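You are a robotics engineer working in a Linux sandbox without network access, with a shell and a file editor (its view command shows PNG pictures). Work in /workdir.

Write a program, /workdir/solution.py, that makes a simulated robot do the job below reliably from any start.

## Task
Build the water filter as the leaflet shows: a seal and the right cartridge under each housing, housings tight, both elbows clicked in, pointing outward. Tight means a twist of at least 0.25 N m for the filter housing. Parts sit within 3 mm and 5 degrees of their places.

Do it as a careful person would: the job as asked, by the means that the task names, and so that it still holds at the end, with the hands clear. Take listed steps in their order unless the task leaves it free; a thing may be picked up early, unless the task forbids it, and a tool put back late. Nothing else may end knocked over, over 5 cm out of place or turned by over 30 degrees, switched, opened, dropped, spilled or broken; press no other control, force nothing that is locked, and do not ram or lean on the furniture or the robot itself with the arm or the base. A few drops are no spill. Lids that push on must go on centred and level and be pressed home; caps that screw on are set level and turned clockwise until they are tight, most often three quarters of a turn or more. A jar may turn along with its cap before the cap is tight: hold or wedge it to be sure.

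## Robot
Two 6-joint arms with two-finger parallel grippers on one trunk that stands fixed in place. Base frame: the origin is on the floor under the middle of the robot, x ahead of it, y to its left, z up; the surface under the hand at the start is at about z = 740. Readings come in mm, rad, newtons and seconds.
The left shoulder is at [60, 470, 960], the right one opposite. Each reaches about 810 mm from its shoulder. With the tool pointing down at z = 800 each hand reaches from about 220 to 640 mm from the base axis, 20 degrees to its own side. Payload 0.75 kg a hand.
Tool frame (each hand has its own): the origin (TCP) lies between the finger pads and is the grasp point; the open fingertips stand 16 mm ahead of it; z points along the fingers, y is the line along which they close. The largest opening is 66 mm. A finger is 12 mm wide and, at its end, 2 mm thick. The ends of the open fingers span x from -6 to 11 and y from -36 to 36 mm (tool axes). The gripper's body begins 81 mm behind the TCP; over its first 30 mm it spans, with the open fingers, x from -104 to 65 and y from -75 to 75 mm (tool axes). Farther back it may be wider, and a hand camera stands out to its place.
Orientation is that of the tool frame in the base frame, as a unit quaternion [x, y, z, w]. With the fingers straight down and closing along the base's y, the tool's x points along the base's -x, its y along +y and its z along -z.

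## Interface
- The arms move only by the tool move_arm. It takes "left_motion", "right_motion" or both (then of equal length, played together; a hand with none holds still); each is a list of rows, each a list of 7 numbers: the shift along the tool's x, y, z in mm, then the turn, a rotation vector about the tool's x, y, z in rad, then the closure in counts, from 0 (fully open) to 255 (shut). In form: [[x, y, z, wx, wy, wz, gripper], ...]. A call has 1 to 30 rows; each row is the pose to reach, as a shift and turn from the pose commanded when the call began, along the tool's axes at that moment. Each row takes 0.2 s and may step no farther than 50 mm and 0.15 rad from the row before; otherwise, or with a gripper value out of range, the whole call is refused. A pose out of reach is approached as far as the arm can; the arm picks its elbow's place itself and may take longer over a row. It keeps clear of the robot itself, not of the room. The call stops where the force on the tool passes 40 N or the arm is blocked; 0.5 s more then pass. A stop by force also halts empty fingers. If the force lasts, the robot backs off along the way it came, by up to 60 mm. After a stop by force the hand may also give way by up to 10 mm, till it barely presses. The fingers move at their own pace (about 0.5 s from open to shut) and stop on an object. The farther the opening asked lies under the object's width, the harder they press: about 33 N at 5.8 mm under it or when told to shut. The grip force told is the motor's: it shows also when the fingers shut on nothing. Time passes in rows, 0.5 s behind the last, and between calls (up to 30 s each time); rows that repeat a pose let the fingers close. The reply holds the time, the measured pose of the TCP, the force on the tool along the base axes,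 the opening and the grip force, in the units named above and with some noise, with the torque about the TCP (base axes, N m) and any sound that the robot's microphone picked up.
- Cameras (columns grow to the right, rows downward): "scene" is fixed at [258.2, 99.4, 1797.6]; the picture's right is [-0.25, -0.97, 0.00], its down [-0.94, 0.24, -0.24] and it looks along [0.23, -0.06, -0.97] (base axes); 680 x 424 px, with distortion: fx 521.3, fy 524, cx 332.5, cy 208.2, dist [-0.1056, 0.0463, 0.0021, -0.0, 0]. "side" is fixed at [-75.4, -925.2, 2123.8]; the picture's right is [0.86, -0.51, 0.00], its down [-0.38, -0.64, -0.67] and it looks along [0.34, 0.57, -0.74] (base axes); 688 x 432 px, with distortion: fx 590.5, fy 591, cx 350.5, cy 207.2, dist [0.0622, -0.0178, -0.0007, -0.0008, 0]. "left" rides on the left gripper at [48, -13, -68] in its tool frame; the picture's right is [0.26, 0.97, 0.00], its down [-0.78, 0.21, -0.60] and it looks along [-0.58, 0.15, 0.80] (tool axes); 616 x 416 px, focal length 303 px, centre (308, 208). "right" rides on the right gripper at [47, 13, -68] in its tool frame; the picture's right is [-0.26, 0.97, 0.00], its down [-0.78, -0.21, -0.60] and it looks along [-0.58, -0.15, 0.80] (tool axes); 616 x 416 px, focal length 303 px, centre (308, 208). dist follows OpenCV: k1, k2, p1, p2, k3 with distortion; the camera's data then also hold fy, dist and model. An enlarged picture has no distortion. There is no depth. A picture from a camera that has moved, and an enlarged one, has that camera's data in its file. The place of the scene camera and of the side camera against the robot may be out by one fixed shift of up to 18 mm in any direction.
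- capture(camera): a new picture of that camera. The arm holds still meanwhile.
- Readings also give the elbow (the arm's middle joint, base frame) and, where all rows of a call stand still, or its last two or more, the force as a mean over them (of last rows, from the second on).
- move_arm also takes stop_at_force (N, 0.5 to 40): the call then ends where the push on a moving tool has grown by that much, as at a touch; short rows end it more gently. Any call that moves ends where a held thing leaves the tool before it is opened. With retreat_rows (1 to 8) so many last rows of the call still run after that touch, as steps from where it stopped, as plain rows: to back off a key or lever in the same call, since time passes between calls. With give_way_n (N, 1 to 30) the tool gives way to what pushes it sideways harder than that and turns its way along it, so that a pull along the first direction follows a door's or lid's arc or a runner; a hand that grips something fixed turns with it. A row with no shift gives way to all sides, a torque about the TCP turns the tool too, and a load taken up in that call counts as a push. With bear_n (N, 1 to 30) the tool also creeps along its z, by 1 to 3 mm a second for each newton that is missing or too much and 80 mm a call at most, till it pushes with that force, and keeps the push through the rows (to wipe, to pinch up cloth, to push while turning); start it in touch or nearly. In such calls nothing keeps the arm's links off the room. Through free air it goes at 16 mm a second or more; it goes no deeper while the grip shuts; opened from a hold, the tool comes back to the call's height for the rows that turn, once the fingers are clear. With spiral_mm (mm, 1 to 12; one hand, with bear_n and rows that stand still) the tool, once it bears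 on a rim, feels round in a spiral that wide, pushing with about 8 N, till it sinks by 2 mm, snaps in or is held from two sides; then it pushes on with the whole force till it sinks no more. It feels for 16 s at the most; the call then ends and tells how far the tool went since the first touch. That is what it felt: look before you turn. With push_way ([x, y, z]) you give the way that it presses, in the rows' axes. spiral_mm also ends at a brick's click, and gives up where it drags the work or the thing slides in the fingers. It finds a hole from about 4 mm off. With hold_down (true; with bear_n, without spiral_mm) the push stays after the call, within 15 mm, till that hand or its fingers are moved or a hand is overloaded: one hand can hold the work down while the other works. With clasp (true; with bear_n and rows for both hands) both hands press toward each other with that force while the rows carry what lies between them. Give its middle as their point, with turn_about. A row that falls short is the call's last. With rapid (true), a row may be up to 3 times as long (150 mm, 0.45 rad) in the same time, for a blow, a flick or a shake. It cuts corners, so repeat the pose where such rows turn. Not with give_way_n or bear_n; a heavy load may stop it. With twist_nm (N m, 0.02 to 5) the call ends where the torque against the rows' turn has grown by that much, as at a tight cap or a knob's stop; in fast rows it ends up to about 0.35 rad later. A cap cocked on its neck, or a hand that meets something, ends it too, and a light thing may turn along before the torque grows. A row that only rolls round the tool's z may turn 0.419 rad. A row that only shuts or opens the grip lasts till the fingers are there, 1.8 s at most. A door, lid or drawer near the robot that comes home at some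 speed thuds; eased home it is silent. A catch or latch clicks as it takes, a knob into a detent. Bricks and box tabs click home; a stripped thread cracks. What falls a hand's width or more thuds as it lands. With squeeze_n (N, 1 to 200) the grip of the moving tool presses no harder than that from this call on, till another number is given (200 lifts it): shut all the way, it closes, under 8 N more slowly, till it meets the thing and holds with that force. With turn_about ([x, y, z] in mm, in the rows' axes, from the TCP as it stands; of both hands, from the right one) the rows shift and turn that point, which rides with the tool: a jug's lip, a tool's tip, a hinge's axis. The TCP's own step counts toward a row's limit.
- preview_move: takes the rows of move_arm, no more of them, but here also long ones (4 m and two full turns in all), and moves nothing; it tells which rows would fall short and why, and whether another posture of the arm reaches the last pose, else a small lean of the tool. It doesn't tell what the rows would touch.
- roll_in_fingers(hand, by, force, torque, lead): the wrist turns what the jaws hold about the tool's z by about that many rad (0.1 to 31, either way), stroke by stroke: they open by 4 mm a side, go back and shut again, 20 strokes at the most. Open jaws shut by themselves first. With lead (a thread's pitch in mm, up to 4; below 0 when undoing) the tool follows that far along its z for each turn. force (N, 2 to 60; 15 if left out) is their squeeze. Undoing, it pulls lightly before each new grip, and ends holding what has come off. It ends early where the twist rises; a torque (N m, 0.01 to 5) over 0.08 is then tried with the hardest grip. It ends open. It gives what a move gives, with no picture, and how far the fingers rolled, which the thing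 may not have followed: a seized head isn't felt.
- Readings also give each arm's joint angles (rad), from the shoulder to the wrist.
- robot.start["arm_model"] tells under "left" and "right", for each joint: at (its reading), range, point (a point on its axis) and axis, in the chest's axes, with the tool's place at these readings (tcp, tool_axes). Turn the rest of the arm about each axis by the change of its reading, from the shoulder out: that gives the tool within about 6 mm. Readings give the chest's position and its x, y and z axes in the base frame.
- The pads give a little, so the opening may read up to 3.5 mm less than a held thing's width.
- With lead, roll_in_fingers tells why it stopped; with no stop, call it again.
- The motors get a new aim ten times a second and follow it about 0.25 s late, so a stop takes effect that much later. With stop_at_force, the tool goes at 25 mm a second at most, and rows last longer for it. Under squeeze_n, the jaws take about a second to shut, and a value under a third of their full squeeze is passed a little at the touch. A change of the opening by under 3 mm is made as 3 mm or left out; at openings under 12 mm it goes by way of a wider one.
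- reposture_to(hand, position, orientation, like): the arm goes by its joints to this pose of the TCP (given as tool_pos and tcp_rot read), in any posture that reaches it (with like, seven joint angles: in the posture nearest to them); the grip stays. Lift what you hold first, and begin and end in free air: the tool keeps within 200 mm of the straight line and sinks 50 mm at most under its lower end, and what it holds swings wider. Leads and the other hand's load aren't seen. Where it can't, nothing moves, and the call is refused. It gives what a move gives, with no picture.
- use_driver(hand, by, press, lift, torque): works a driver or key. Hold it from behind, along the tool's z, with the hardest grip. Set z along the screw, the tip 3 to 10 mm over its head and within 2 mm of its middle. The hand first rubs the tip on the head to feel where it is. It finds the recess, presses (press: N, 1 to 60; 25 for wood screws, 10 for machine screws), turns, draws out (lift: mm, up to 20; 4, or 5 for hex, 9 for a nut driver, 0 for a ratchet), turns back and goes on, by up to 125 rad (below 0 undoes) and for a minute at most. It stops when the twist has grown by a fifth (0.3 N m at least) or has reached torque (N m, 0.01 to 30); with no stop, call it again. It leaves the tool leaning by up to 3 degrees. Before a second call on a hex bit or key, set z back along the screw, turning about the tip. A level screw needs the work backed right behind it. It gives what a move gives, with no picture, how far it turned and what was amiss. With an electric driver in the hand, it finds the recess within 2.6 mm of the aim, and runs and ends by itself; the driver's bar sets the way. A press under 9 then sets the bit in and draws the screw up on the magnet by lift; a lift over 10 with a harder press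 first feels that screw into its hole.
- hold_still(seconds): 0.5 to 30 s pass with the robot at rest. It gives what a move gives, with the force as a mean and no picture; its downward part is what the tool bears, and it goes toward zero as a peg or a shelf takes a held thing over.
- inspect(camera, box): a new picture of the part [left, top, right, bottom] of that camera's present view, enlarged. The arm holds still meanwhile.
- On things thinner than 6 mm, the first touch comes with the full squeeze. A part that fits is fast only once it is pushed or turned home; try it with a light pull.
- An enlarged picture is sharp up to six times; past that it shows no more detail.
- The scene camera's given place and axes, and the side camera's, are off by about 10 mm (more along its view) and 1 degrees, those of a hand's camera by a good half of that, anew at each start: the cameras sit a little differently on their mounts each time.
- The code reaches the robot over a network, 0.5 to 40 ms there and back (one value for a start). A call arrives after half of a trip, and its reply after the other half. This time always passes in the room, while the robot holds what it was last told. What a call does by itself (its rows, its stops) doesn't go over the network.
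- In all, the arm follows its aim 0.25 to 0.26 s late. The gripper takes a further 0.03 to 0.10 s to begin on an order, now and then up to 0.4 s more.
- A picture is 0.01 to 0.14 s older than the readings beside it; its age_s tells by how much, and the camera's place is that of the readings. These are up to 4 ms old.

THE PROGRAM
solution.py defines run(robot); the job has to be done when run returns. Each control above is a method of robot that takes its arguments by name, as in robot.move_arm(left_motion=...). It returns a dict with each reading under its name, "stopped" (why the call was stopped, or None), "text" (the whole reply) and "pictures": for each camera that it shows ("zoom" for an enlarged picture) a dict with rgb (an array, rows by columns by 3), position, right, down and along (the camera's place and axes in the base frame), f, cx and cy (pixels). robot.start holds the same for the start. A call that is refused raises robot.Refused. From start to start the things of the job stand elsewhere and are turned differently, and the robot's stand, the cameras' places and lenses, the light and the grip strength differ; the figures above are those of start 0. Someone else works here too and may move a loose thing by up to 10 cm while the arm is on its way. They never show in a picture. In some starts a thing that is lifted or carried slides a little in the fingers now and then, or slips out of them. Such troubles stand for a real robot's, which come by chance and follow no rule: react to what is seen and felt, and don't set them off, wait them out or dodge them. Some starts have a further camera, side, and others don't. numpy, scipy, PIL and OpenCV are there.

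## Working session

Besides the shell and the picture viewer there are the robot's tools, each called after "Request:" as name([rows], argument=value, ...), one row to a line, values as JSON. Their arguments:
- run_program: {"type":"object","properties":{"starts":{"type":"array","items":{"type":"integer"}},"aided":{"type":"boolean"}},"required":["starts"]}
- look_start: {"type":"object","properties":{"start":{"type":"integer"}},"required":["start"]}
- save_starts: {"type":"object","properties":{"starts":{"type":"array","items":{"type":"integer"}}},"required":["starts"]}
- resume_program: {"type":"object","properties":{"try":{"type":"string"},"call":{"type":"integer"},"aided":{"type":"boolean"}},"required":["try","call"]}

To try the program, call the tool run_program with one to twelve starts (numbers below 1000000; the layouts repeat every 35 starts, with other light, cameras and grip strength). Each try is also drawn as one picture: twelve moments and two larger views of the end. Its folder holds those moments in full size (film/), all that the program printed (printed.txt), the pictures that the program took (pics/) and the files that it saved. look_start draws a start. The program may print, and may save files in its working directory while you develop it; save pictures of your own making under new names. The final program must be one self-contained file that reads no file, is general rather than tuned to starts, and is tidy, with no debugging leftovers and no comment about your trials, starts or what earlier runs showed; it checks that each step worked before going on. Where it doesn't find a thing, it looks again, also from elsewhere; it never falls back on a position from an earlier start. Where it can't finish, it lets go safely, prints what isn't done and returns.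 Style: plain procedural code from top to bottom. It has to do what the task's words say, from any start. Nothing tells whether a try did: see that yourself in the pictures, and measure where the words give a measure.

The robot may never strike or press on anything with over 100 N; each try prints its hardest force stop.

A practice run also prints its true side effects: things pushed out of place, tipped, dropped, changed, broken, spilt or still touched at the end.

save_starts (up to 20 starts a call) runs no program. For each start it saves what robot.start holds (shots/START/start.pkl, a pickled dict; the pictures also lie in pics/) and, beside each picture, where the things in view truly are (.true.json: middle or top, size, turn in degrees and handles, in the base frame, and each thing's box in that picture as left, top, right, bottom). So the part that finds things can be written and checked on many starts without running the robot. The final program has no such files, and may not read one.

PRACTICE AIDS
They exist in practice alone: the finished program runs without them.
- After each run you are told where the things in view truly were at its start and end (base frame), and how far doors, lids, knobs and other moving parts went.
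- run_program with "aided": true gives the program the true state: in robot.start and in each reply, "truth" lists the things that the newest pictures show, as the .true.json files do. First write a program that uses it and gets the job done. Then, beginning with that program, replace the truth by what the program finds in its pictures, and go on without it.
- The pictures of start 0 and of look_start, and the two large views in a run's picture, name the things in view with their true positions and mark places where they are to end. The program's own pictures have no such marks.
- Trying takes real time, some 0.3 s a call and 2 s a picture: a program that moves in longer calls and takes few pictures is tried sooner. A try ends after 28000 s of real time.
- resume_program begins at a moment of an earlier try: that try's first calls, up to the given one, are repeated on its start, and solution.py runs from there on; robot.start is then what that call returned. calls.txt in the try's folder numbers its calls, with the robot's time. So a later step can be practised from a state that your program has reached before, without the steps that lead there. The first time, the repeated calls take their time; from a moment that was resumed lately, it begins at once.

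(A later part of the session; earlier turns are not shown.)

Request:
run_program(starts=[1000,1001,1002,1003,1004,1005,1006,1007,1008,1009,1010,1011])

```text
start 1000: the program ran to its end; ended at 1631 s after 970 calls; force stops 0; side effects: none; picture: runs/051_start1000/film.png
truly, at the start (base frame, mm): seal ring middle [435.0, -289.0, 760.0], turned -88.0 degrees; sediment cartridge middle [420.0, 416.0, 791.0], turned -104.0 degrees; seal ring middle [438.0, -379.0, 760.0], turned -88.0 degrees; carbon cartridge middle [371.0, 174.0, 791.0], turned -14.0 degrees; seal ring middle [499.0, -332.0, 760.0], turned -88.0 degrees; softener cartridge middle [343.0, 237.0, 791.0], turned -93.0 degrees; filter housing middle [594.0, 188.0, 769.0], turned -166.0 degrees; filter housing middle [567.0, 274.0, 769.0], turned 3.0 degrees; filter housing middle [646.0, 389.0, 769.0], turned 121.0 degrees; red elbow middle [397.0, -467.0, 753.0], turned 150.0 degrees; blue elbow middle [735.0, -387.0, 749.0], turned -150.0 degrees; parts board middle [471.0, -365.0, 750.0], turned -88.0 degrees
truly, at the end (base frame, mm): seal ring middle [481.0, 85.0, 782.0], turned 171.0 degrees; sediment cartridge middle [479.0, 84.0, 843.0], turned -139.0 degrees; seal ring middle [480.0, -85.0, 782.0], turned -19.0 degrees; carbon cartridge middle [479.0, 0.0, 843.0], turned 10.0 degrees; seal ring middle [480.0, 0.0, 782.0], turned -1.0 degrees; softener cartridge middle [479.0, -86.0, 843.0], turned -37.0 degrees; filter housing middle [480.0, -85.0, 855.0], turned 172.0 degrees; filter housing middle [480.0, 0.0, 855.0], turned 160.0 degrees; filter housing middle [480.0, 85.0, 855.0], turned 152.0 degrees; red elbow middle [480.0, 156.0, 789.0],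 turned -89.0 degrees; blue elbow middle [480.0, -156.0, 789.0], turned -90.0 degrees
The filter is built.

start 1001: the program ran to its end; ended at 1561 s after 898 calls; force stops 0; side effects: none; picture: runs/051_start1001/film.png
truly, at the start (base frame, mm): seal ring middle [563.0, -278.0, 760.0], turned -77.0 degrees; sediment cartridge middle [374.0, 361.0, 791.0], turned 170.0 degrees; seal ring middle [583.0, -366.0, 760.0], turned -77.0 degrees; carbon cartridge middle [331.0, 133.0, 791.0], turned 36.0 degrees; seal ring middle [634.0, -308.0, 760.0], turned -77.0 degrees; softener cartridge middle [468.0, 333.0, 791.0], turned -81.0 degrees; filter housing middle [608.0, 195.0, 769.0], turned 43.0 degrees; filter housing middle [564.0, 311.0, 811.0], turned -95.0 degrees; filter housing middle [648.0, 454.0, 769.0], turned 126.0 degrees; red elbow middle [439.0, -271.0, 749.0], turned -179.0 degrees; blue elbow middle [611.0, -465.0, 751.0], turned 28.0 degrees
truly, at the end (base frame, mm): seal ring middle [480.0, 85.0, 782.0], turned -17.0 degrees; sediment cartridge middle [480.0, 84.0, 843.0], turned 176.0 degrees; seal ring middle [480.0, -85.0, 782.0], turned -47.0 degrees; carbon cartridge middle [480.0, -2.0, 843.0], turned 75.0 degrees; seal ring middle [480.0, 0.0, 782.0], turned -29.0 degrees; softener cartridge middle [479.0, -86.0, 843.0], turned -53.0 degrees; filter housing middle [480.0, -85.0, 855.0], turned -173.0 degrees; filter housing middle [480.0, 0.0, 855.0], turned -109.0 degrees; filter housing middle [480.0, 85.0, 855.0], turned -179.0 degrees; red elbow middle [480.0, 156.0, 789.0], turned -91.0 degrees; blue elbow middle [480.0, -156.0, 789.0], turned -90.0 degrees
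The filter is built.

start 1002: the program ran to its end; ended at 1519 s after 900 calls; force stops 0; side effects: none; picture: runs/051_start1002/film.png
truly, at the start (base frame, mm): seal ring middle [496.0, -269.0, 760.0], turned -98.0 degrees; sediment cartridge middle [434.0, 419.0, 791.0], turned -167.0 degrees; seal ring middle [483.0, -358.0, 760.0], turned -98.0 degrees; carbon cartridge middle [396.0, 166.0, 791.0], turned -81.0 degrees; seal ring middle [552.0, -322.0, 760.0], turned -98.0 degrees; softener cartridge middle [409.0, 265.0, 791.0], turned 68.0 degrees; filter housing middle [568.0, 83.0, 769.0], turned -82.0 degrees; filter housing middle [611.0, 258.0, 769.0], turned 136.0 degrees; filter housing middle [623.0, 382.0, 769.0], turned 178.0 degrees; red elbow middle [435.0, -428.0, 752.0], turned -139.0 degrees; blue elbow middle [657.0, -441.0, 749.0], turned 61.0 degrees; parts board middle [518.0, -350.0, 750.0], turned -98.0 degrees
truly, at the end (base frame, mm): seal ring middle [480.0, 85.0, 782.0], turned -43.0 degrees; sediment cartridge middle [481.0, 84.0, 843.0], turned 163.0 degrees; seal ring middle [480.0, -85.0, 782.0], turned -95.0 degrees; carbon cartridge middle [479.0, -2.0, 843.0], turned -53.0 degrees; seal ring middle [480.0, 1.0, 782.0], turned -42.0 degrees; softener cartridge middle [481.0, -86.0, 843.0], turned 120.0 degrees; filter housing middle [480.0, -85.0, 855.0], turned 160.0 degrees; filter housing middle [480.0, 0.0, 855.0], turned -177.0 degrees; filter housing middle [480.0, 85.0, 855.0], turned 176.0 degrees; red elbow middle [480.0, 156.0, 789.0], turned -90.0 degrees; blue elbow middle [480.0, -156.0, 789.0], turned -89.0 degrees
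The filter is built.

start 1003: the program ran to its end; ended at 9 s after 20 calls; force stops 0; side effects: none; picture: runs/051_start1003/film.png
truly, at the start (base frame, mm): seal ring middle [529.0, -228.0, 760.0], turned -67.0 degrees; sediment cartridge middle [457.0, 461.0, 791.0], turned 68.0 degrees; seal ring middle [564.0, -310.0, 760.0], turned -67.0 degrees; carbon cartridge middle [439.0, 192.0, 791.0], turned -161.0 degrees; seal ring middle [605.0, -244.0, 760.0], turned -67.0 degrees; softener cartridge middle [422.0, 282.0, 791.0], turned -58.0 degrees; filter housing middle [655.0, 172.0, 769.0], turned 99.0 degrees; filter housing middle [633.0, 307.0, 811.0], turned -101.0 degrees; filter housing middle [625.0, 447.0, 811.0], turned -106.0 degrees; red elbow middle [740.0, -443.0, 749.0], turned -162.0 degrees; blue elbow middle [705.0, -359.0, 755.0], turned 18.0 degrees
truly, at the end (base frame, mm): seal ring middle [529.0, -228.0, 760.0], turned -67.0 degrees; sediment cartridge middle [457.0, 461.0, 791.0], turned 68.0 degrees; seal ring middle [564.0, -310.0, 760.0], turned -67.0 degrees; carbon cartridge middle [439.0, 192.0, 791.0], turned -161.0 degrees; seal ring middle [605.0, -244.0, 760.0], turned -67.0 degrees; softener cartridge middle [422.0, 282.0, 791.0], turned -58.0 degrees; filter housing middle [655.0, 172.0, 769.0], turned 99.0 degrees; filter housing middle [633.0, 307.0, 811.0], turned -101.0 degrees; filter housing middle [625.0, 447.0, 811.0], turned -106.0 degrees; red elbow middle [740.0, -443.0, 749.0], turned -162.0 degrees; blue elbow middle [705.0, -359.0, 755.0], turned 18.0 degrees
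Nothing is built: the manifold could not be measured.

start 1004: the program ran to its end; ended at 1453 s after 814 calls; force stops 0; side effects: none; picture: runs/051_start1004/film.png
truly, at the start (base frame, mm): seal ring middle [538.0, -199.0, 760.0], turned -88.0 degrees; sediment cartridge middle [461.0, 484.0, 791.0], turned -12.0 degrees; seal ring middle [542.0, -289.0, 760.0], turned -88.0 degrees; carbon cartridge middle [472.0, 336.0, 791.0], turned -84.0 degrees; seal ring middle [603.0, -241.0, 760.0], turned -88.0 degrees; softener cartridge middle [396.0, 329.0, 791.0], turned -77.0 degrees; filter housing middle [568.0, 203.0, 769.0], turned 106.0 degrees; filter housing middle [595.0, 345.0, 811.0], turned -90.0 degrees; filter housing middle [660.0, 399.0, 769.0], turned -63.0 degrees; red elbow middle [415.0, -391.0, 749.0], turned 59.0 degrees; blue elbow middle [501.0, -443.0, 749.0], turned 31.0 degrees; parts board middle [574.0, -274.0, 750.0], turned -88.0 degrees
truly, at the end (base frame, mm): seal ring middle [481.0, 135.0, 782.0], turned -34.0 degrees; sediment cartridge middle [480.0, 135.0, 843.0], turned -56.0 degrees; seal ring middle [480.0, -35.0, 782.0], turned -66.0 degrees; carbon cartridge middle [479.0, 50.0, 843.0], turned -112.0 degrees; seal ring middle [481.0, 50.0, 782.0], turned -31.0 degrees; softener cartridge middle [481.0, -35.0, 843.0], turned -137.0 degrees; filter housing middle [480.0, -35.0, 855.0], turned -164.0 degrees; filter housing middle [480.0, 50.0, 855.0], turned -110.0 degrees; filter housing middle [480.0, 135.0, 855.0], turned 44.0 degrees; red elbow middle [480.0, 206.0, 789.0], turned -89.0 degrees; blue elbow middle [480.0, -106.0, 789.0], turned -88.0 degrees
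The filter is built.

start 1005: the program ran to its end; ended at 1589 s after 874 calls; force stops 0; side effects: none; picture: runs/051_start1005/film.png
truly, at the start (base frame, mm): seal ring middle [542.0, -387.0, 760.0], turned -89.0 degrees; sediment cartridge middle [513.0, 263.0, 791.0], turned -118.0 degrees; seal ring middle [544.0, -476.0, 760.0], turned -89.0 degrees; carbon cartridge middle [287.0, 54.0, 791.0], turned 16.0 degrees; seal ring middle [606.0, -430.0, 760.0], turned -89.0 degrees; softener cartridge middle [424.0, 245.0, 791.0], turned -25.0 degrees; filter housing middle [615.0, -112.0, 769.0], turned 98.0 degrees; filter housing middle [655.0, 124.0, 811.0], turned -66.0 degrees; filter housing middle [639.0, 293.0, 811.0], turned -111.0 degrees; red elbow middle [398.0, -532.0, 749.0], turned 136.0 degrees; blue elbow middle [395.0, -391.0, 749.0], turned -75.0 degrees; parts board middle [577.0, -463.0, 750.0], turned -89.0 degrees
truly, at the end (base frame, mm): seal ring middle [480.0, -15.0, 782.0], turned -9.0 degrees; sediment cartridge middle [479.0, -16.0, 843.0], turned -121.0 degrees; seal ring middle [480.0, -185.0, 782.0], turned -61.0 degrees; carbon cartridge middle [480.0, -100.0, 843.0], turned -33.0 degrees; seal ring middle [480.0, -100.0, 782.0], turned -54.0 degrees; softener cartridge middle [479.0, -184.0, 843.0], turned -74.0 degrees; filter housing middle [480.0, -185.0, 855.0], turned 154.0 degrees; filter housing middle [480.0, -100.0, 855.0], turned -148.0 degrees; filter housing middle [480.0, -15.0, 855.0], turned -149.0 degrees; red elbow middle [480.0, 56.0, 789.0], turned -91.0 degrees; blue elbow middle [480.0, -256.0, 789.0], turned -90.0 degrees
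The filter is built.

start 1006: the program ran to its end; ended at 1474 s after 852 calls; force stops 1, the hardest at 47 N; side effects: none; picture: runs/051_start1006/film.png
truly, at the start (base frame, mm): seal ring middle [544.0, -304.0, 760.0], turned -87.0 degrees; sediment cartridge middle [402.0, 292.0, 791.0], turned 99.0 degrees; seal ring middle [549.0, -394.0, 760.0], turned -87.0 degrees; carbon cartridge middle [521.0, 178.0, 791.0], turned 87.0 degrees; seal ring middle [610.0, -346.0, 760.0], turned -87.0 degrees; softener cartridge middle [490.0, 246.0, 791.0], turned -83.0 degrees; filter housing middle [640.0, 158.0, 769.0], turned 75.0 degrees; filter housing middle [688.0, 249.0, 811.0], turned -88.0 degrees; filter housing middle [601.0, 344.0, 769.0], turned -151.0 degrees; red elbow middle [344.0, -495.0, 749.0], turned -84.0 degrees; blue elbow middle [451.0, -490.0, 749.0], turned -118.0 degrees; parts board middle [582.0, -379.0, 750.0], turned -87.0 degrees
truly, at the end (base frame, mm): seal ring middle [480.0, 35.0, 782.0], turned -16.0 degrees; sediment cartridge middle [480.0, 34.0, 843.0], turned 46.0 degrees; seal ring middle [480.0, -135.0, 782.0], turned -49.0 degrees; carbon cartridge middle [481.0, -50.0, 843.0], turned 80.0 degrees; seal ring middle [480.0, -50.0, 782.0], turned -30.0 degrees; softener cartridge middle [481.0, -136.0, 843.0], turned -42.0 degrees; filter housing middle [480.0, -135.0, 855.0], turned -174.0 degrees; filter housing middle [480.0, -50.0, 855.0], turned -106.0 degrees; filter housing middle [480.0, 35.0, 855.0], turned 76.0 degrees; red elbow middle [480.0, 106.0, 789.0], turned -91.0 degrees; blue elbow middle [480.0, -206.0, 789.0], turned -91.0 degrees
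The filter is built.

start 1007: the program ran to its end; ended at 1565 s after 914 calls; force stops 0; side effects: none; picture: runs/051_start1007/film.png
truly, at the start (base frame, mm): seal ring middle [499.0, -249.0, 760.0], turned -82.0 degrees; sediment cartridge middle [424.0, 442.0, 791.0], turned 32.0 degrees; seal ring middle [512.0, -338.0, 760.0], turned -82.0 degrees; carbon cartridge middle [310.0, 130.0, 791.0], turned 105.0 degrees; seal ring middle [568.0, -285.0, 760.0], turned -82.0 degrees; softener cartridge middle [358.0, 281.0, 791.0], turned 136.0 degrees; filter housing middle [588.0, 144.0, 769.0], turned -68.0 degrees; filter housing middle [602.0, 314.0, 769.0], turned -176.0 degrees; filter housing middle [619.0, 466.0, 769.0], turned 52.0 degrees; red elbow middle [393.0, -507.0, 749.0], turned 23.0 degrees; blue elbow middle [571.0, -441.0, 752.0], turned -87.0 degrees; parts board middle [543.0, -321.0, 750.0], turned -82.0 degrees
truly, at the end (base frame, mm): seal ring middle [480.0, 85.0, 782.0], turned -30.0 degrees; sediment cartridge middle [480.0, 84.0, 843.0], turned -8.0 degrees; seal ring middle [480.0, -85.0, 782.0], turned -88.0 degrees; carbon cartridge middle [480.0, 1.0, 843.0], turned 97.0 degrees; seal ring middle [480.0, 0.0, 782.0], turned -35.0 degrees; softener cartridge middle [481.0, -86.0, 843.0], turned 34.0 degrees; filter housing middle [480.0, -85.0, 855.0], turned 153.0 degrees; filter housing middle [480.0, 0.0, 855.0], turned 168.0 degrees; filter housing middle [480.0, 85.0, 855.0], turned 95.0 degrees; red elbow middle [480.0, 156.0, 789.0], turned -90.0 degrees; blue elbow middle [480.0, -156.0, 789.0], turned -89.0 degrees
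The filter is built.

start 1008: the program ran to its end; ended at 1576 s after 910 calls; force stops 0; side effects: none; picture: runs/051_start1008/film.png
truly, at the start (base frame, mm): seal ring middle [487.0, -206.0, 760.0], turned -104.0 degrees; sediment cartridge middle [513.0, 338.0, 791.0], turned -173.0 degrees; seal ring middle [465.0, -294.0, 760.0], turned -104.0 degrees; carbon cartridge middle [588.0, 258.0, 791.0], turned -71.0 degrees; seal ring middle [537.0, -265.0, 760.0], turned -104.0 degrees; softener cartridge middle [442.0, 338.0, 791.0], turned -108.0 degrees; filter housing middle [679.0, 193.0, 769.0], turned -69.0 degrees; filter housing middle [617.0, 338.0, 811.0], turned -85.0 degrees; filter housing middle [692.0, 452.0, 769.0], turned -121.0 degrees; red elbow middle [568.0, -461.0, 749.0], turned 9.0 degrees; blue elbow middle [774.0, -402.0, 749.0], turned -77.0 degrees; parts board middle [500.0, -289.0, 750.0], turned -104.0 degrees
truly, at the end (base frame, mm): seal ring middle [531.0, 135.0, 782.0], turned -35.0 degrees; sediment cartridge middle [531.0, 136.0, 843.0], turned -178.0 degrees; seal ring middle [530.0, -36.0, 782.0], turned -31.0 degrees; carbon cartridge middle [530.0, 49.0, 843.0], turned -116.0 degrees; seal ring middle [530.0, 50.0, 782.0], turned -22.0 degrees; filter housing middle [530.0, -35.0, 855.0], turned 156.0 degrees; filter housing middle [530.0, 50.0, 855.0], turned -97.0 degrees; filter housing middle [530.0, 135.0, 855.0], turned 71.0 degrees; red elbow middle [530.0, 206.0, 789.0], turned -89.0 degrees; blue elbow middle [530.0, -106.0, 789.0], turned -90.0 degrees
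The filter is built.

start 1009: the program ran to its end; ended at 1588 s after 903 calls; force stops 0; side effects: none; picture: runs/051_start1009/film.png
truly, at the start (base frame, mm): seal ring middle [493.0, -150.0, 760.0], turned -90.0 degrees; sediment cartridge middle [399.0, 467.0, 791.0], turned -37.0 degrees; seal ring middle [492.0, -240.0, 760.0], turned -90.0 degrees; carbon cartridge middle [355.0, 356.0, 791.0], turned -166.0 degrees; seal ring middle [556.0, -196.0, 760.0], turned -90.0 degrees; softener cartridge middle [541.0, 458.0, 791.0], turned -87.0 degrees; filter housing middle [596.0, 118.0, 769.0], turned 127.0 degrees; filter housing middle [578.0, 339.0, 769.0], turned 124.0 degrees; filter housing middle [673.0, 385.0, 811.0], turned -128.0 degrees; red elbow middle [468.0, -380.0, 749.0], turned -39.0 degrees; blue elbow middle [676.0, -326.0, 749.0], turned 85.0 degrees; parts board middle [525.0, -228.0, 750.0], turned -90.0 degrees
truly, at the end (base frame, mm): seal ring middle [480.0, 184.0, 782.0], turned -56.0 degrees; sediment cartridge middle [481.0, 185.0, 843.0], turned -69.0 degrees; seal ring middle [480.0, 15.0, 782.0], turned -29.0 degrees; carbon cartridge middle [479.0, 99.0, 843.0], turned 166.0 degrees; seal ring middle [480.0, 100.0, 782.0], turned -12.0 degrees; softener cartridge middle [479.0, 14.0, 843.0], turned -162.0 degrees; filter housing middle [480.0, 15.0, 855.0], turned 144.0 degrees; filter housing middle [480.0, 100.0, 855.0], turned 157.0 degrees; filter housing middle [480.0, 185.0, 855.0], turned -157.0 degrees; red elbow middle [480.0, 256.0, 789.0], turned -90.0 degrees; blue elbow middle [480.0, -56.0, 789.0], turned -89.0 degrees
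The filter is built.

start 1010: the program ran to its end; ended at 1518 s after 866 calls; force stops 0; side effects: none; picture: runs/051_start1010/film.png
truly, at the start (base frame, mm): seal ring middle [517.0, -142.0, 760.0], turned -85.0 degrees; sediment cartridge middle [434.0, 589.0, 791.0], turned 98.0 degrees; seal ring middle [525.0, -232.0, 760.0], turned -85.0 degrees; carbon cartridge middle [374.0, 236.0, 791.0], turned -135.0 degrees; seal ring middle [584.0, -181.0, 760.0], turned -85.0 degrees; softener cartridge middle [350.0, 442.0, 791.0], turned -155.0 degrees; filter housing middle [597.0, 245.0, 811.0], turned -66.0 degrees; filter housing middle [583.0, 382.0, 769.0], turned -95.0 degrees; filter housing middle [534.0, 527.0, 811.0], turned -75.0 degrees; red elbow middle [488.0, -342.0, 749.0], turned 37.0 degrees; blue elbow middle [629.0, -374.0, 749.0], turned 159.0 degrees; parts board middle [557.0, -216.0, 750.0], turned -85.0 degrees
truly, at the end (base frame, mm): seal ring middle [480.0, 185.0, 782.0], turned 25.0 degrees; sediment cartridge middle [481.0, 186.0, 843.0], turned 42.0 degrees; seal ring middle [480.0, 14.0, 782.0], turned -23.0 degrees; carbon cartridge middle [480.0, 99.0, 843.0], turned -132.0 degrees; seal ring middle [481.0, 100.0, 782.0], turned -16.0 degrees; softener cartridge middle [479.0, 13.0, 843.0], turned -150.0 degrees; filter housing middle [480.0, 15.0, 855.0], turned -76.0 degrees; filter housing middle [480.0, 100.0, 855.0], turned -65.0 degrees; filter housing middle [480.0, 185.0, 855.0], turned -120.0 degrees; red elbow middle [480.0, 256.0, 789.0], turned -90.0 degrees; blue elbow middle [480.0, -56.0, 789.0], turned -88.0 degrees
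The filter is built.

start 1011: the program ran to its end; ended at 1536 s after 856 calls; force stops 0; side effects: none; picture: runs/051_start1011/film.png
truly, at the start (base frame, mm): seal ring middle [567.0, -219.0, 760.0], turned -101.0 degrees; sediment cartridge middle [302.0, 385.0, 791.0], turned -92.0 degrees; seal ring middle [549.0, -307.0, 760.0], turned -101.0 degrees; carbon cartridge middle [465.0, 267.0, 791.0], turned -149.0 degrees; seal ring middle [620.0, -276.0, 760.0], turned -101.0 degrees; softener cartridge middle [438.0, 349.0, 791.0], turned -75.0 degrees; filter housing middle [597.0, 164.0, 769.0], turned -172.0 degrees; filter housing middle [603.0, 286.0, 769.0], turned -153.0 degrees; filter housing middle [570.0, 469.0, 769.0], turned 137.0 degrees; red elbow middle [439.0, -531.0, 749.0], turned -33.0 degrees; blue elbow middle [650.0, -373.0, 750.0], turned 93.0 degrees; parts board middle [584.0, -301.0, 750.0], turned -101.0 degrees
truly, at the end (base frame, mm): seal ring middle [480.0, 85.0, 782.0], turned -19.0 degrees; sediment cartridge middle [480.0, 84.0, 843.0], turned -70.0 degrees; seal ring middle [480.0, -86.0, 782.0], turned -44.0 degrees; carbon cartridge middle [479.0, -1.0, 843.0], turned -137.0 degrees; seal ring middle [480.0, -1.0, 782.0], turned -45.0 degrees; softener cartridge middle [479.0, -86.0, 843.0], turned -40.0 degrees; filter housing middle [480.0, -85.0, 855.0], turned 163.0 degrees; filter housing middle [480.0, 0.0, 855.0], turned -180.0 degrees; filter housing middle [480.0, 85.0, 855.0], turned 169.0 degrees; red elbow middle [480.0, 156.0, 789.0], turned -89.0 degrees; blue elbow middle [480.0, -156.0, 789.0], turned -91.0 degrees
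The filter is built.
```

```bash
cd /workdir && cp solution.py solution_051.py && rm -rf src_051 && cp -r src src_051; ls runs/051_start1003/pics | head -20 | tr '\n' ' '; sed -n '/^def scan/,$p' src/40_things.py; sed -n '/^def likeness/,/^def /p' src/40_things.py
```

```text
000_left.json 000_left.png 000_right.json 000_right.png 000_scene.json 000_scene.png 000_side.json 000_side.png 004_zoom.json 004_zoom.png 005_zoom.json 005_zoom.png 006_zoom.json 006_zoom.png 007_zoom.json 007_zoom.png 008_zoom.json 008_zoom.png 009_zoom.json 009_zoom.png def scan(view, kind, centre, reach, fixtures=(), count=8):
    """Fits of a kind of thing at rest within reach (x, y) of the centre, the best first."""
    pixels_per_mm = view.f[0] / norm(view.T[:3, 3] - np.r_[centre[:2], TABLE])
    image = channel(view, kind.model.colour)
    marked = (image - np.median(image[::8, ::8]) > kind.level).astype(np.uint8)
    marked = cv2.dilate(marked, np.ones((int(50 * pixels_per_mm) + 1,) * 2, np.uint8))
    spots = grid((*reach, 0), kind.pitch) + np.r_[centre[:2], 0]
    u = project(view, spots + apply(kind.rests[0], kind.middle))
    spots = spots[in_picture(view, u) & (sample(marked, u) > 0)]
    spots[:, 2] = ground(fixtures, spots)
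    cells, cell = np.unique(np.round(spots / 60) * 60, axis=0, return_inverse=True)
    blur = round(max(0.8, 0.4 * kind.pitch * pixels_per_mm), 1)
    found = []
    for k, place in enumerate(cells):
        moves = pose(spots[cell.ravel() == k] - place)
        for rest in kind.rests:
            scores = move_scores(view, kind.model, shifted(rest, place), moves, blur, 48)
            found.append((scores.max(), moves[scores.argmax()] @ shifted(rest, place)))
    fits, tried = [], []
    for _, T in sorted(found, key=lambda item: -item[0])[:300]:
        if len(tried) < count and all(norm(apply(T, kind.middle) - apply(S, kind.middle)) > 25
                                      or np.trace(T[:3, :3] @ S[:3, :3].T) < 2.5 for S in tried):
            tried.append(T)
            covariance = rest_doubt(kind, T, 6, kind in ELBOWS)
            fit = fit_pose([view], kind.model, T, covariance, blur * np.array([2, 1.5, 1, 1]) + 0.4)
            fit.score = likeness(view, kind, fit.T)
            fits.append(fit)
    return sorted(fits, key=lambda fit: -fit.score)
def likeness(view, kind, T):
    """How much the view looks like this kind of thing at pose T, by outline and by colour (0 to 1)."""
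    score = move_scores(view, kind.model, T, np.eye(4)[None], 0.8, 200)[0]
    _, _, u = outline(view, inv(view.T) @ T, kind.model)
    if len(u) < 12:
        return 0.0
    if kind.model.pieces:
        image = channel(view, kind.model.colour)
        inside = np.concatenate([u + share * (u.mean(0) - u) for share in (0.15, 0.3, 0.5)])
        tint = np.percentile(sample(image, inside), 75) - np.median(image[::8, ::8])
        score *= np.clip(tint / kind.level, 0, 1)
    return score


def attitudes(kind):
```

View /workdir/runs/051_start1003/pics/000_scene.png

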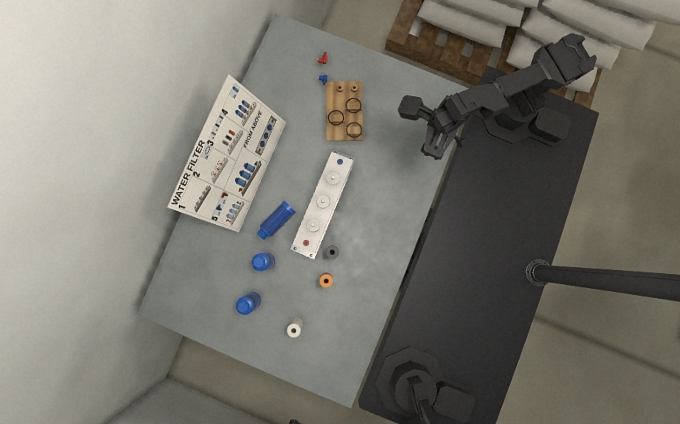

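```bash
cd /workdir; cat src/65_survey.py; ls runs/051_start1003 runs/051_start1003/pics; cat runs/051_start1003/printed.txt
```

```text
# ---------------------------------------------------------------- survey of the table

def make_thing(kind):
    """A thing whose pose T is yet to be found.

    Also noted: its pose before the last close look, its likeliest place, and the looks and grasps that failed.
    """
    return Record(kind=kind, T=None, former=None, studied=False, fast=False, hint=None, not_at=[], failed=[])


def make_job(robot):
    job = Record(robot=robot, arms={hand: make_arm(hand, robot.start) for hand in SIDE}, sightings=[], scene=None,
                 manifold=make_thing(BASE), parts=[make_thing(kind) for kind in PARTS])
    job.fixtures = [job.manifold, make_thing(LEAFLET), make_thing(BOARD)]
    for arm in job.arms.values():
        view = as_view(robot.start["pictures"][arm.hand])
        arm.nominal_mount = arm.finger_mount = arm.mount = inv(tool(arm)) @ view.T
        arm.mount_share = 0.0
        find_mount(arm, view)
    return job


def park(job, arm):
    """Takes an arm out of the way; tells whether it got there."""
    if np.abs(joints(arm) - parked(arm)).max() < 0.15 or travel(job, arm, parked(arm)):
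        return True
    follow(job, arm, [withdrawn(arm, joints(arm), 30, 40)], pace=0.4)
    return travel(job, arm, parked(arm))


def find_manifold(job, view):
    """Finds the manifold in the scene camera's view, and sets that camera's pose by it."""
    fits = scan(view, BASE, [500, 0], (160, 260), count=3)
    if not fits or fits[0].score < 0.4:
        return False
    T = pose([*fits[0].T[:2, 3], TABLE + DECK], spin(2, heading(fits[0].T[:3, 0])))
    fit = fit_pose([view], MANIFOLD, T, doubt(T, view.T, 15, 0.015), (4, 3, 2, 1.5, 1.2, 1.2))
    job.scene = view.T = T @ inv(fit.T) @ view.T
    ports = [sample(channel(view, "red"), project(view, apply(T, circle(8, 1.4) + [0, y, 0]))).mean()
             for y in (PORT, -PORT)]
    job.manifold.T = T @ pose(R=spin(2, np.pi * (ports[0] < ports[1])))
    return True


def search(job, view, centre, reach):
    """Looks in a view, within reach (x, y) of the centre, for everything whose place isn't known."""
    for thing in job.fixtures[1:] + job.parts:
        if thing.T is None:
            kind = thing.kind
            supports = [f for f in job.fixtures if f.T is not None and kind in PARTS]
            twins = [middle(t) for t in job.parts if t.kind is kind and t.T is not None]
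            best, thing.former, thing.studied = 0.0, None, False
            for fit in scan(masked(job, view), kind, centre, reach, supports):
                place = apply(fit.T, kind.middle)
                merit = fit.score * 0.5 ** sum(norm(place - wrong) < 25 for wrong in thing.not_at)
                if merit > best and all(norm(place - twin) > 30 for twin in twins):
                    likely = merit > 0.4 and (kind not in PARTS or room_for(job, thing, fit.T) > -8)
                    best, thing.hint, thing.T = merit, place, fit.T if likely else None


def shows(view, kind, T):
    fit = fit_pose([view], kind.model, T, rest_doubt(kind, T, 4), (5, 4, 3, 2, 1.5, 1.2))
    return likeness(view, kind, fit.T) > 0.3 and norm(apply(fit.T, kind.middle) - apply(T, kind.middle)) < 10


def is_gone(job, view, thing):
    """Whether the view has the thing's place in sight and doesn't show the thing there.

    Far from the manifold the scene camera and the hands' cameras differ, so its former pose counts too.
    """
    masked(job, view, [thing])
    seen = apply(inv(view.T) @ thing.T, surface_points(thing.kind))
    u = pixel(view, seen)
    if np.mean(in_picture(view, u) & (sample(view.hidden, u) > seen[:, 2])) < 0.7:
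        return False
    return not any(shows(view, thing.kind, T) for T in (thing.T, thing.former) if T is not None)


def survey(job):
    """Parks the arms and brings the places of all loose things up to date with the scene camera."""
    for arm in job.arms.values():
        park(job, arm)
    view = table_view(job)
    for thing in job.fixtures[2:] + job.parts:
        if thing.T is not None and not (thing.fast or thing.studied) and is_gone(job, view, thing):
            thing.T = None
    search(job, view, WORK_AREA.mean(0), np.ptp(WORK_AREA, axis=0)[:2] / 2)


def look_around(job, things):
    """Searches the table piece by piece with the hands' cameras till one of these things is found."""
    spots = grid((120, 400, 0), (240, 200, 1)) + [0, 0, TABLE]
    for spot in np.vstack([spots + [x, 0, 0] for x in (380, 650)]):
        arm = job.arms["left" if spot[1] > 0 else "right"]
        park(job, other_arm(job, arm))
        q = viewpoints(job, arm, spot, (380, 440), (0.2, 0.5), 60, 0.2)
        if len(q) and travel(job, arm, q[norm(q - joints(arm)).argmin()]):
            search(job, hand_view(job, arm), spot, (200, 200))
        if any(thing.T is not None for thing in things):
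            return
runs/051_start1003:
calls.txt
film
film.png
pics
printed.txt
solution.py

runs/051_start1003/pics:
000_left.json
000_left.png
000_right.json
000_right.png
000_scene.json
000_scene.png
000_side.json
000_side.png
004_zoom.json
004_zoom.png
005_zoom.json
005_zoom.png
006_zoom.json
006_zoom.png
007_zoom.json
007_zoom.png
008_zoom.json
008_zoom.png
009_zoom.json
009_zoom.png
010_zoom.json
010_zoom.png
011_zoom.json
011_zoom.png
012_zoom.json
012_zoom.png
013_zoom.json
013_zoom.png
014_zoom.json
014_zoom.png
015_zoom.json
015_zoom.png
016_zoom.json
016_zoom.png
017_zoom.json
017_zoom.png
018_zoom.json
018_zoom.png
019_zoom.json
019_zoom.png
020_zoom.json
020_zoom.png
021_zoom.json
021_zoom.png
Nothing is built: the manifold could not be measured.
```

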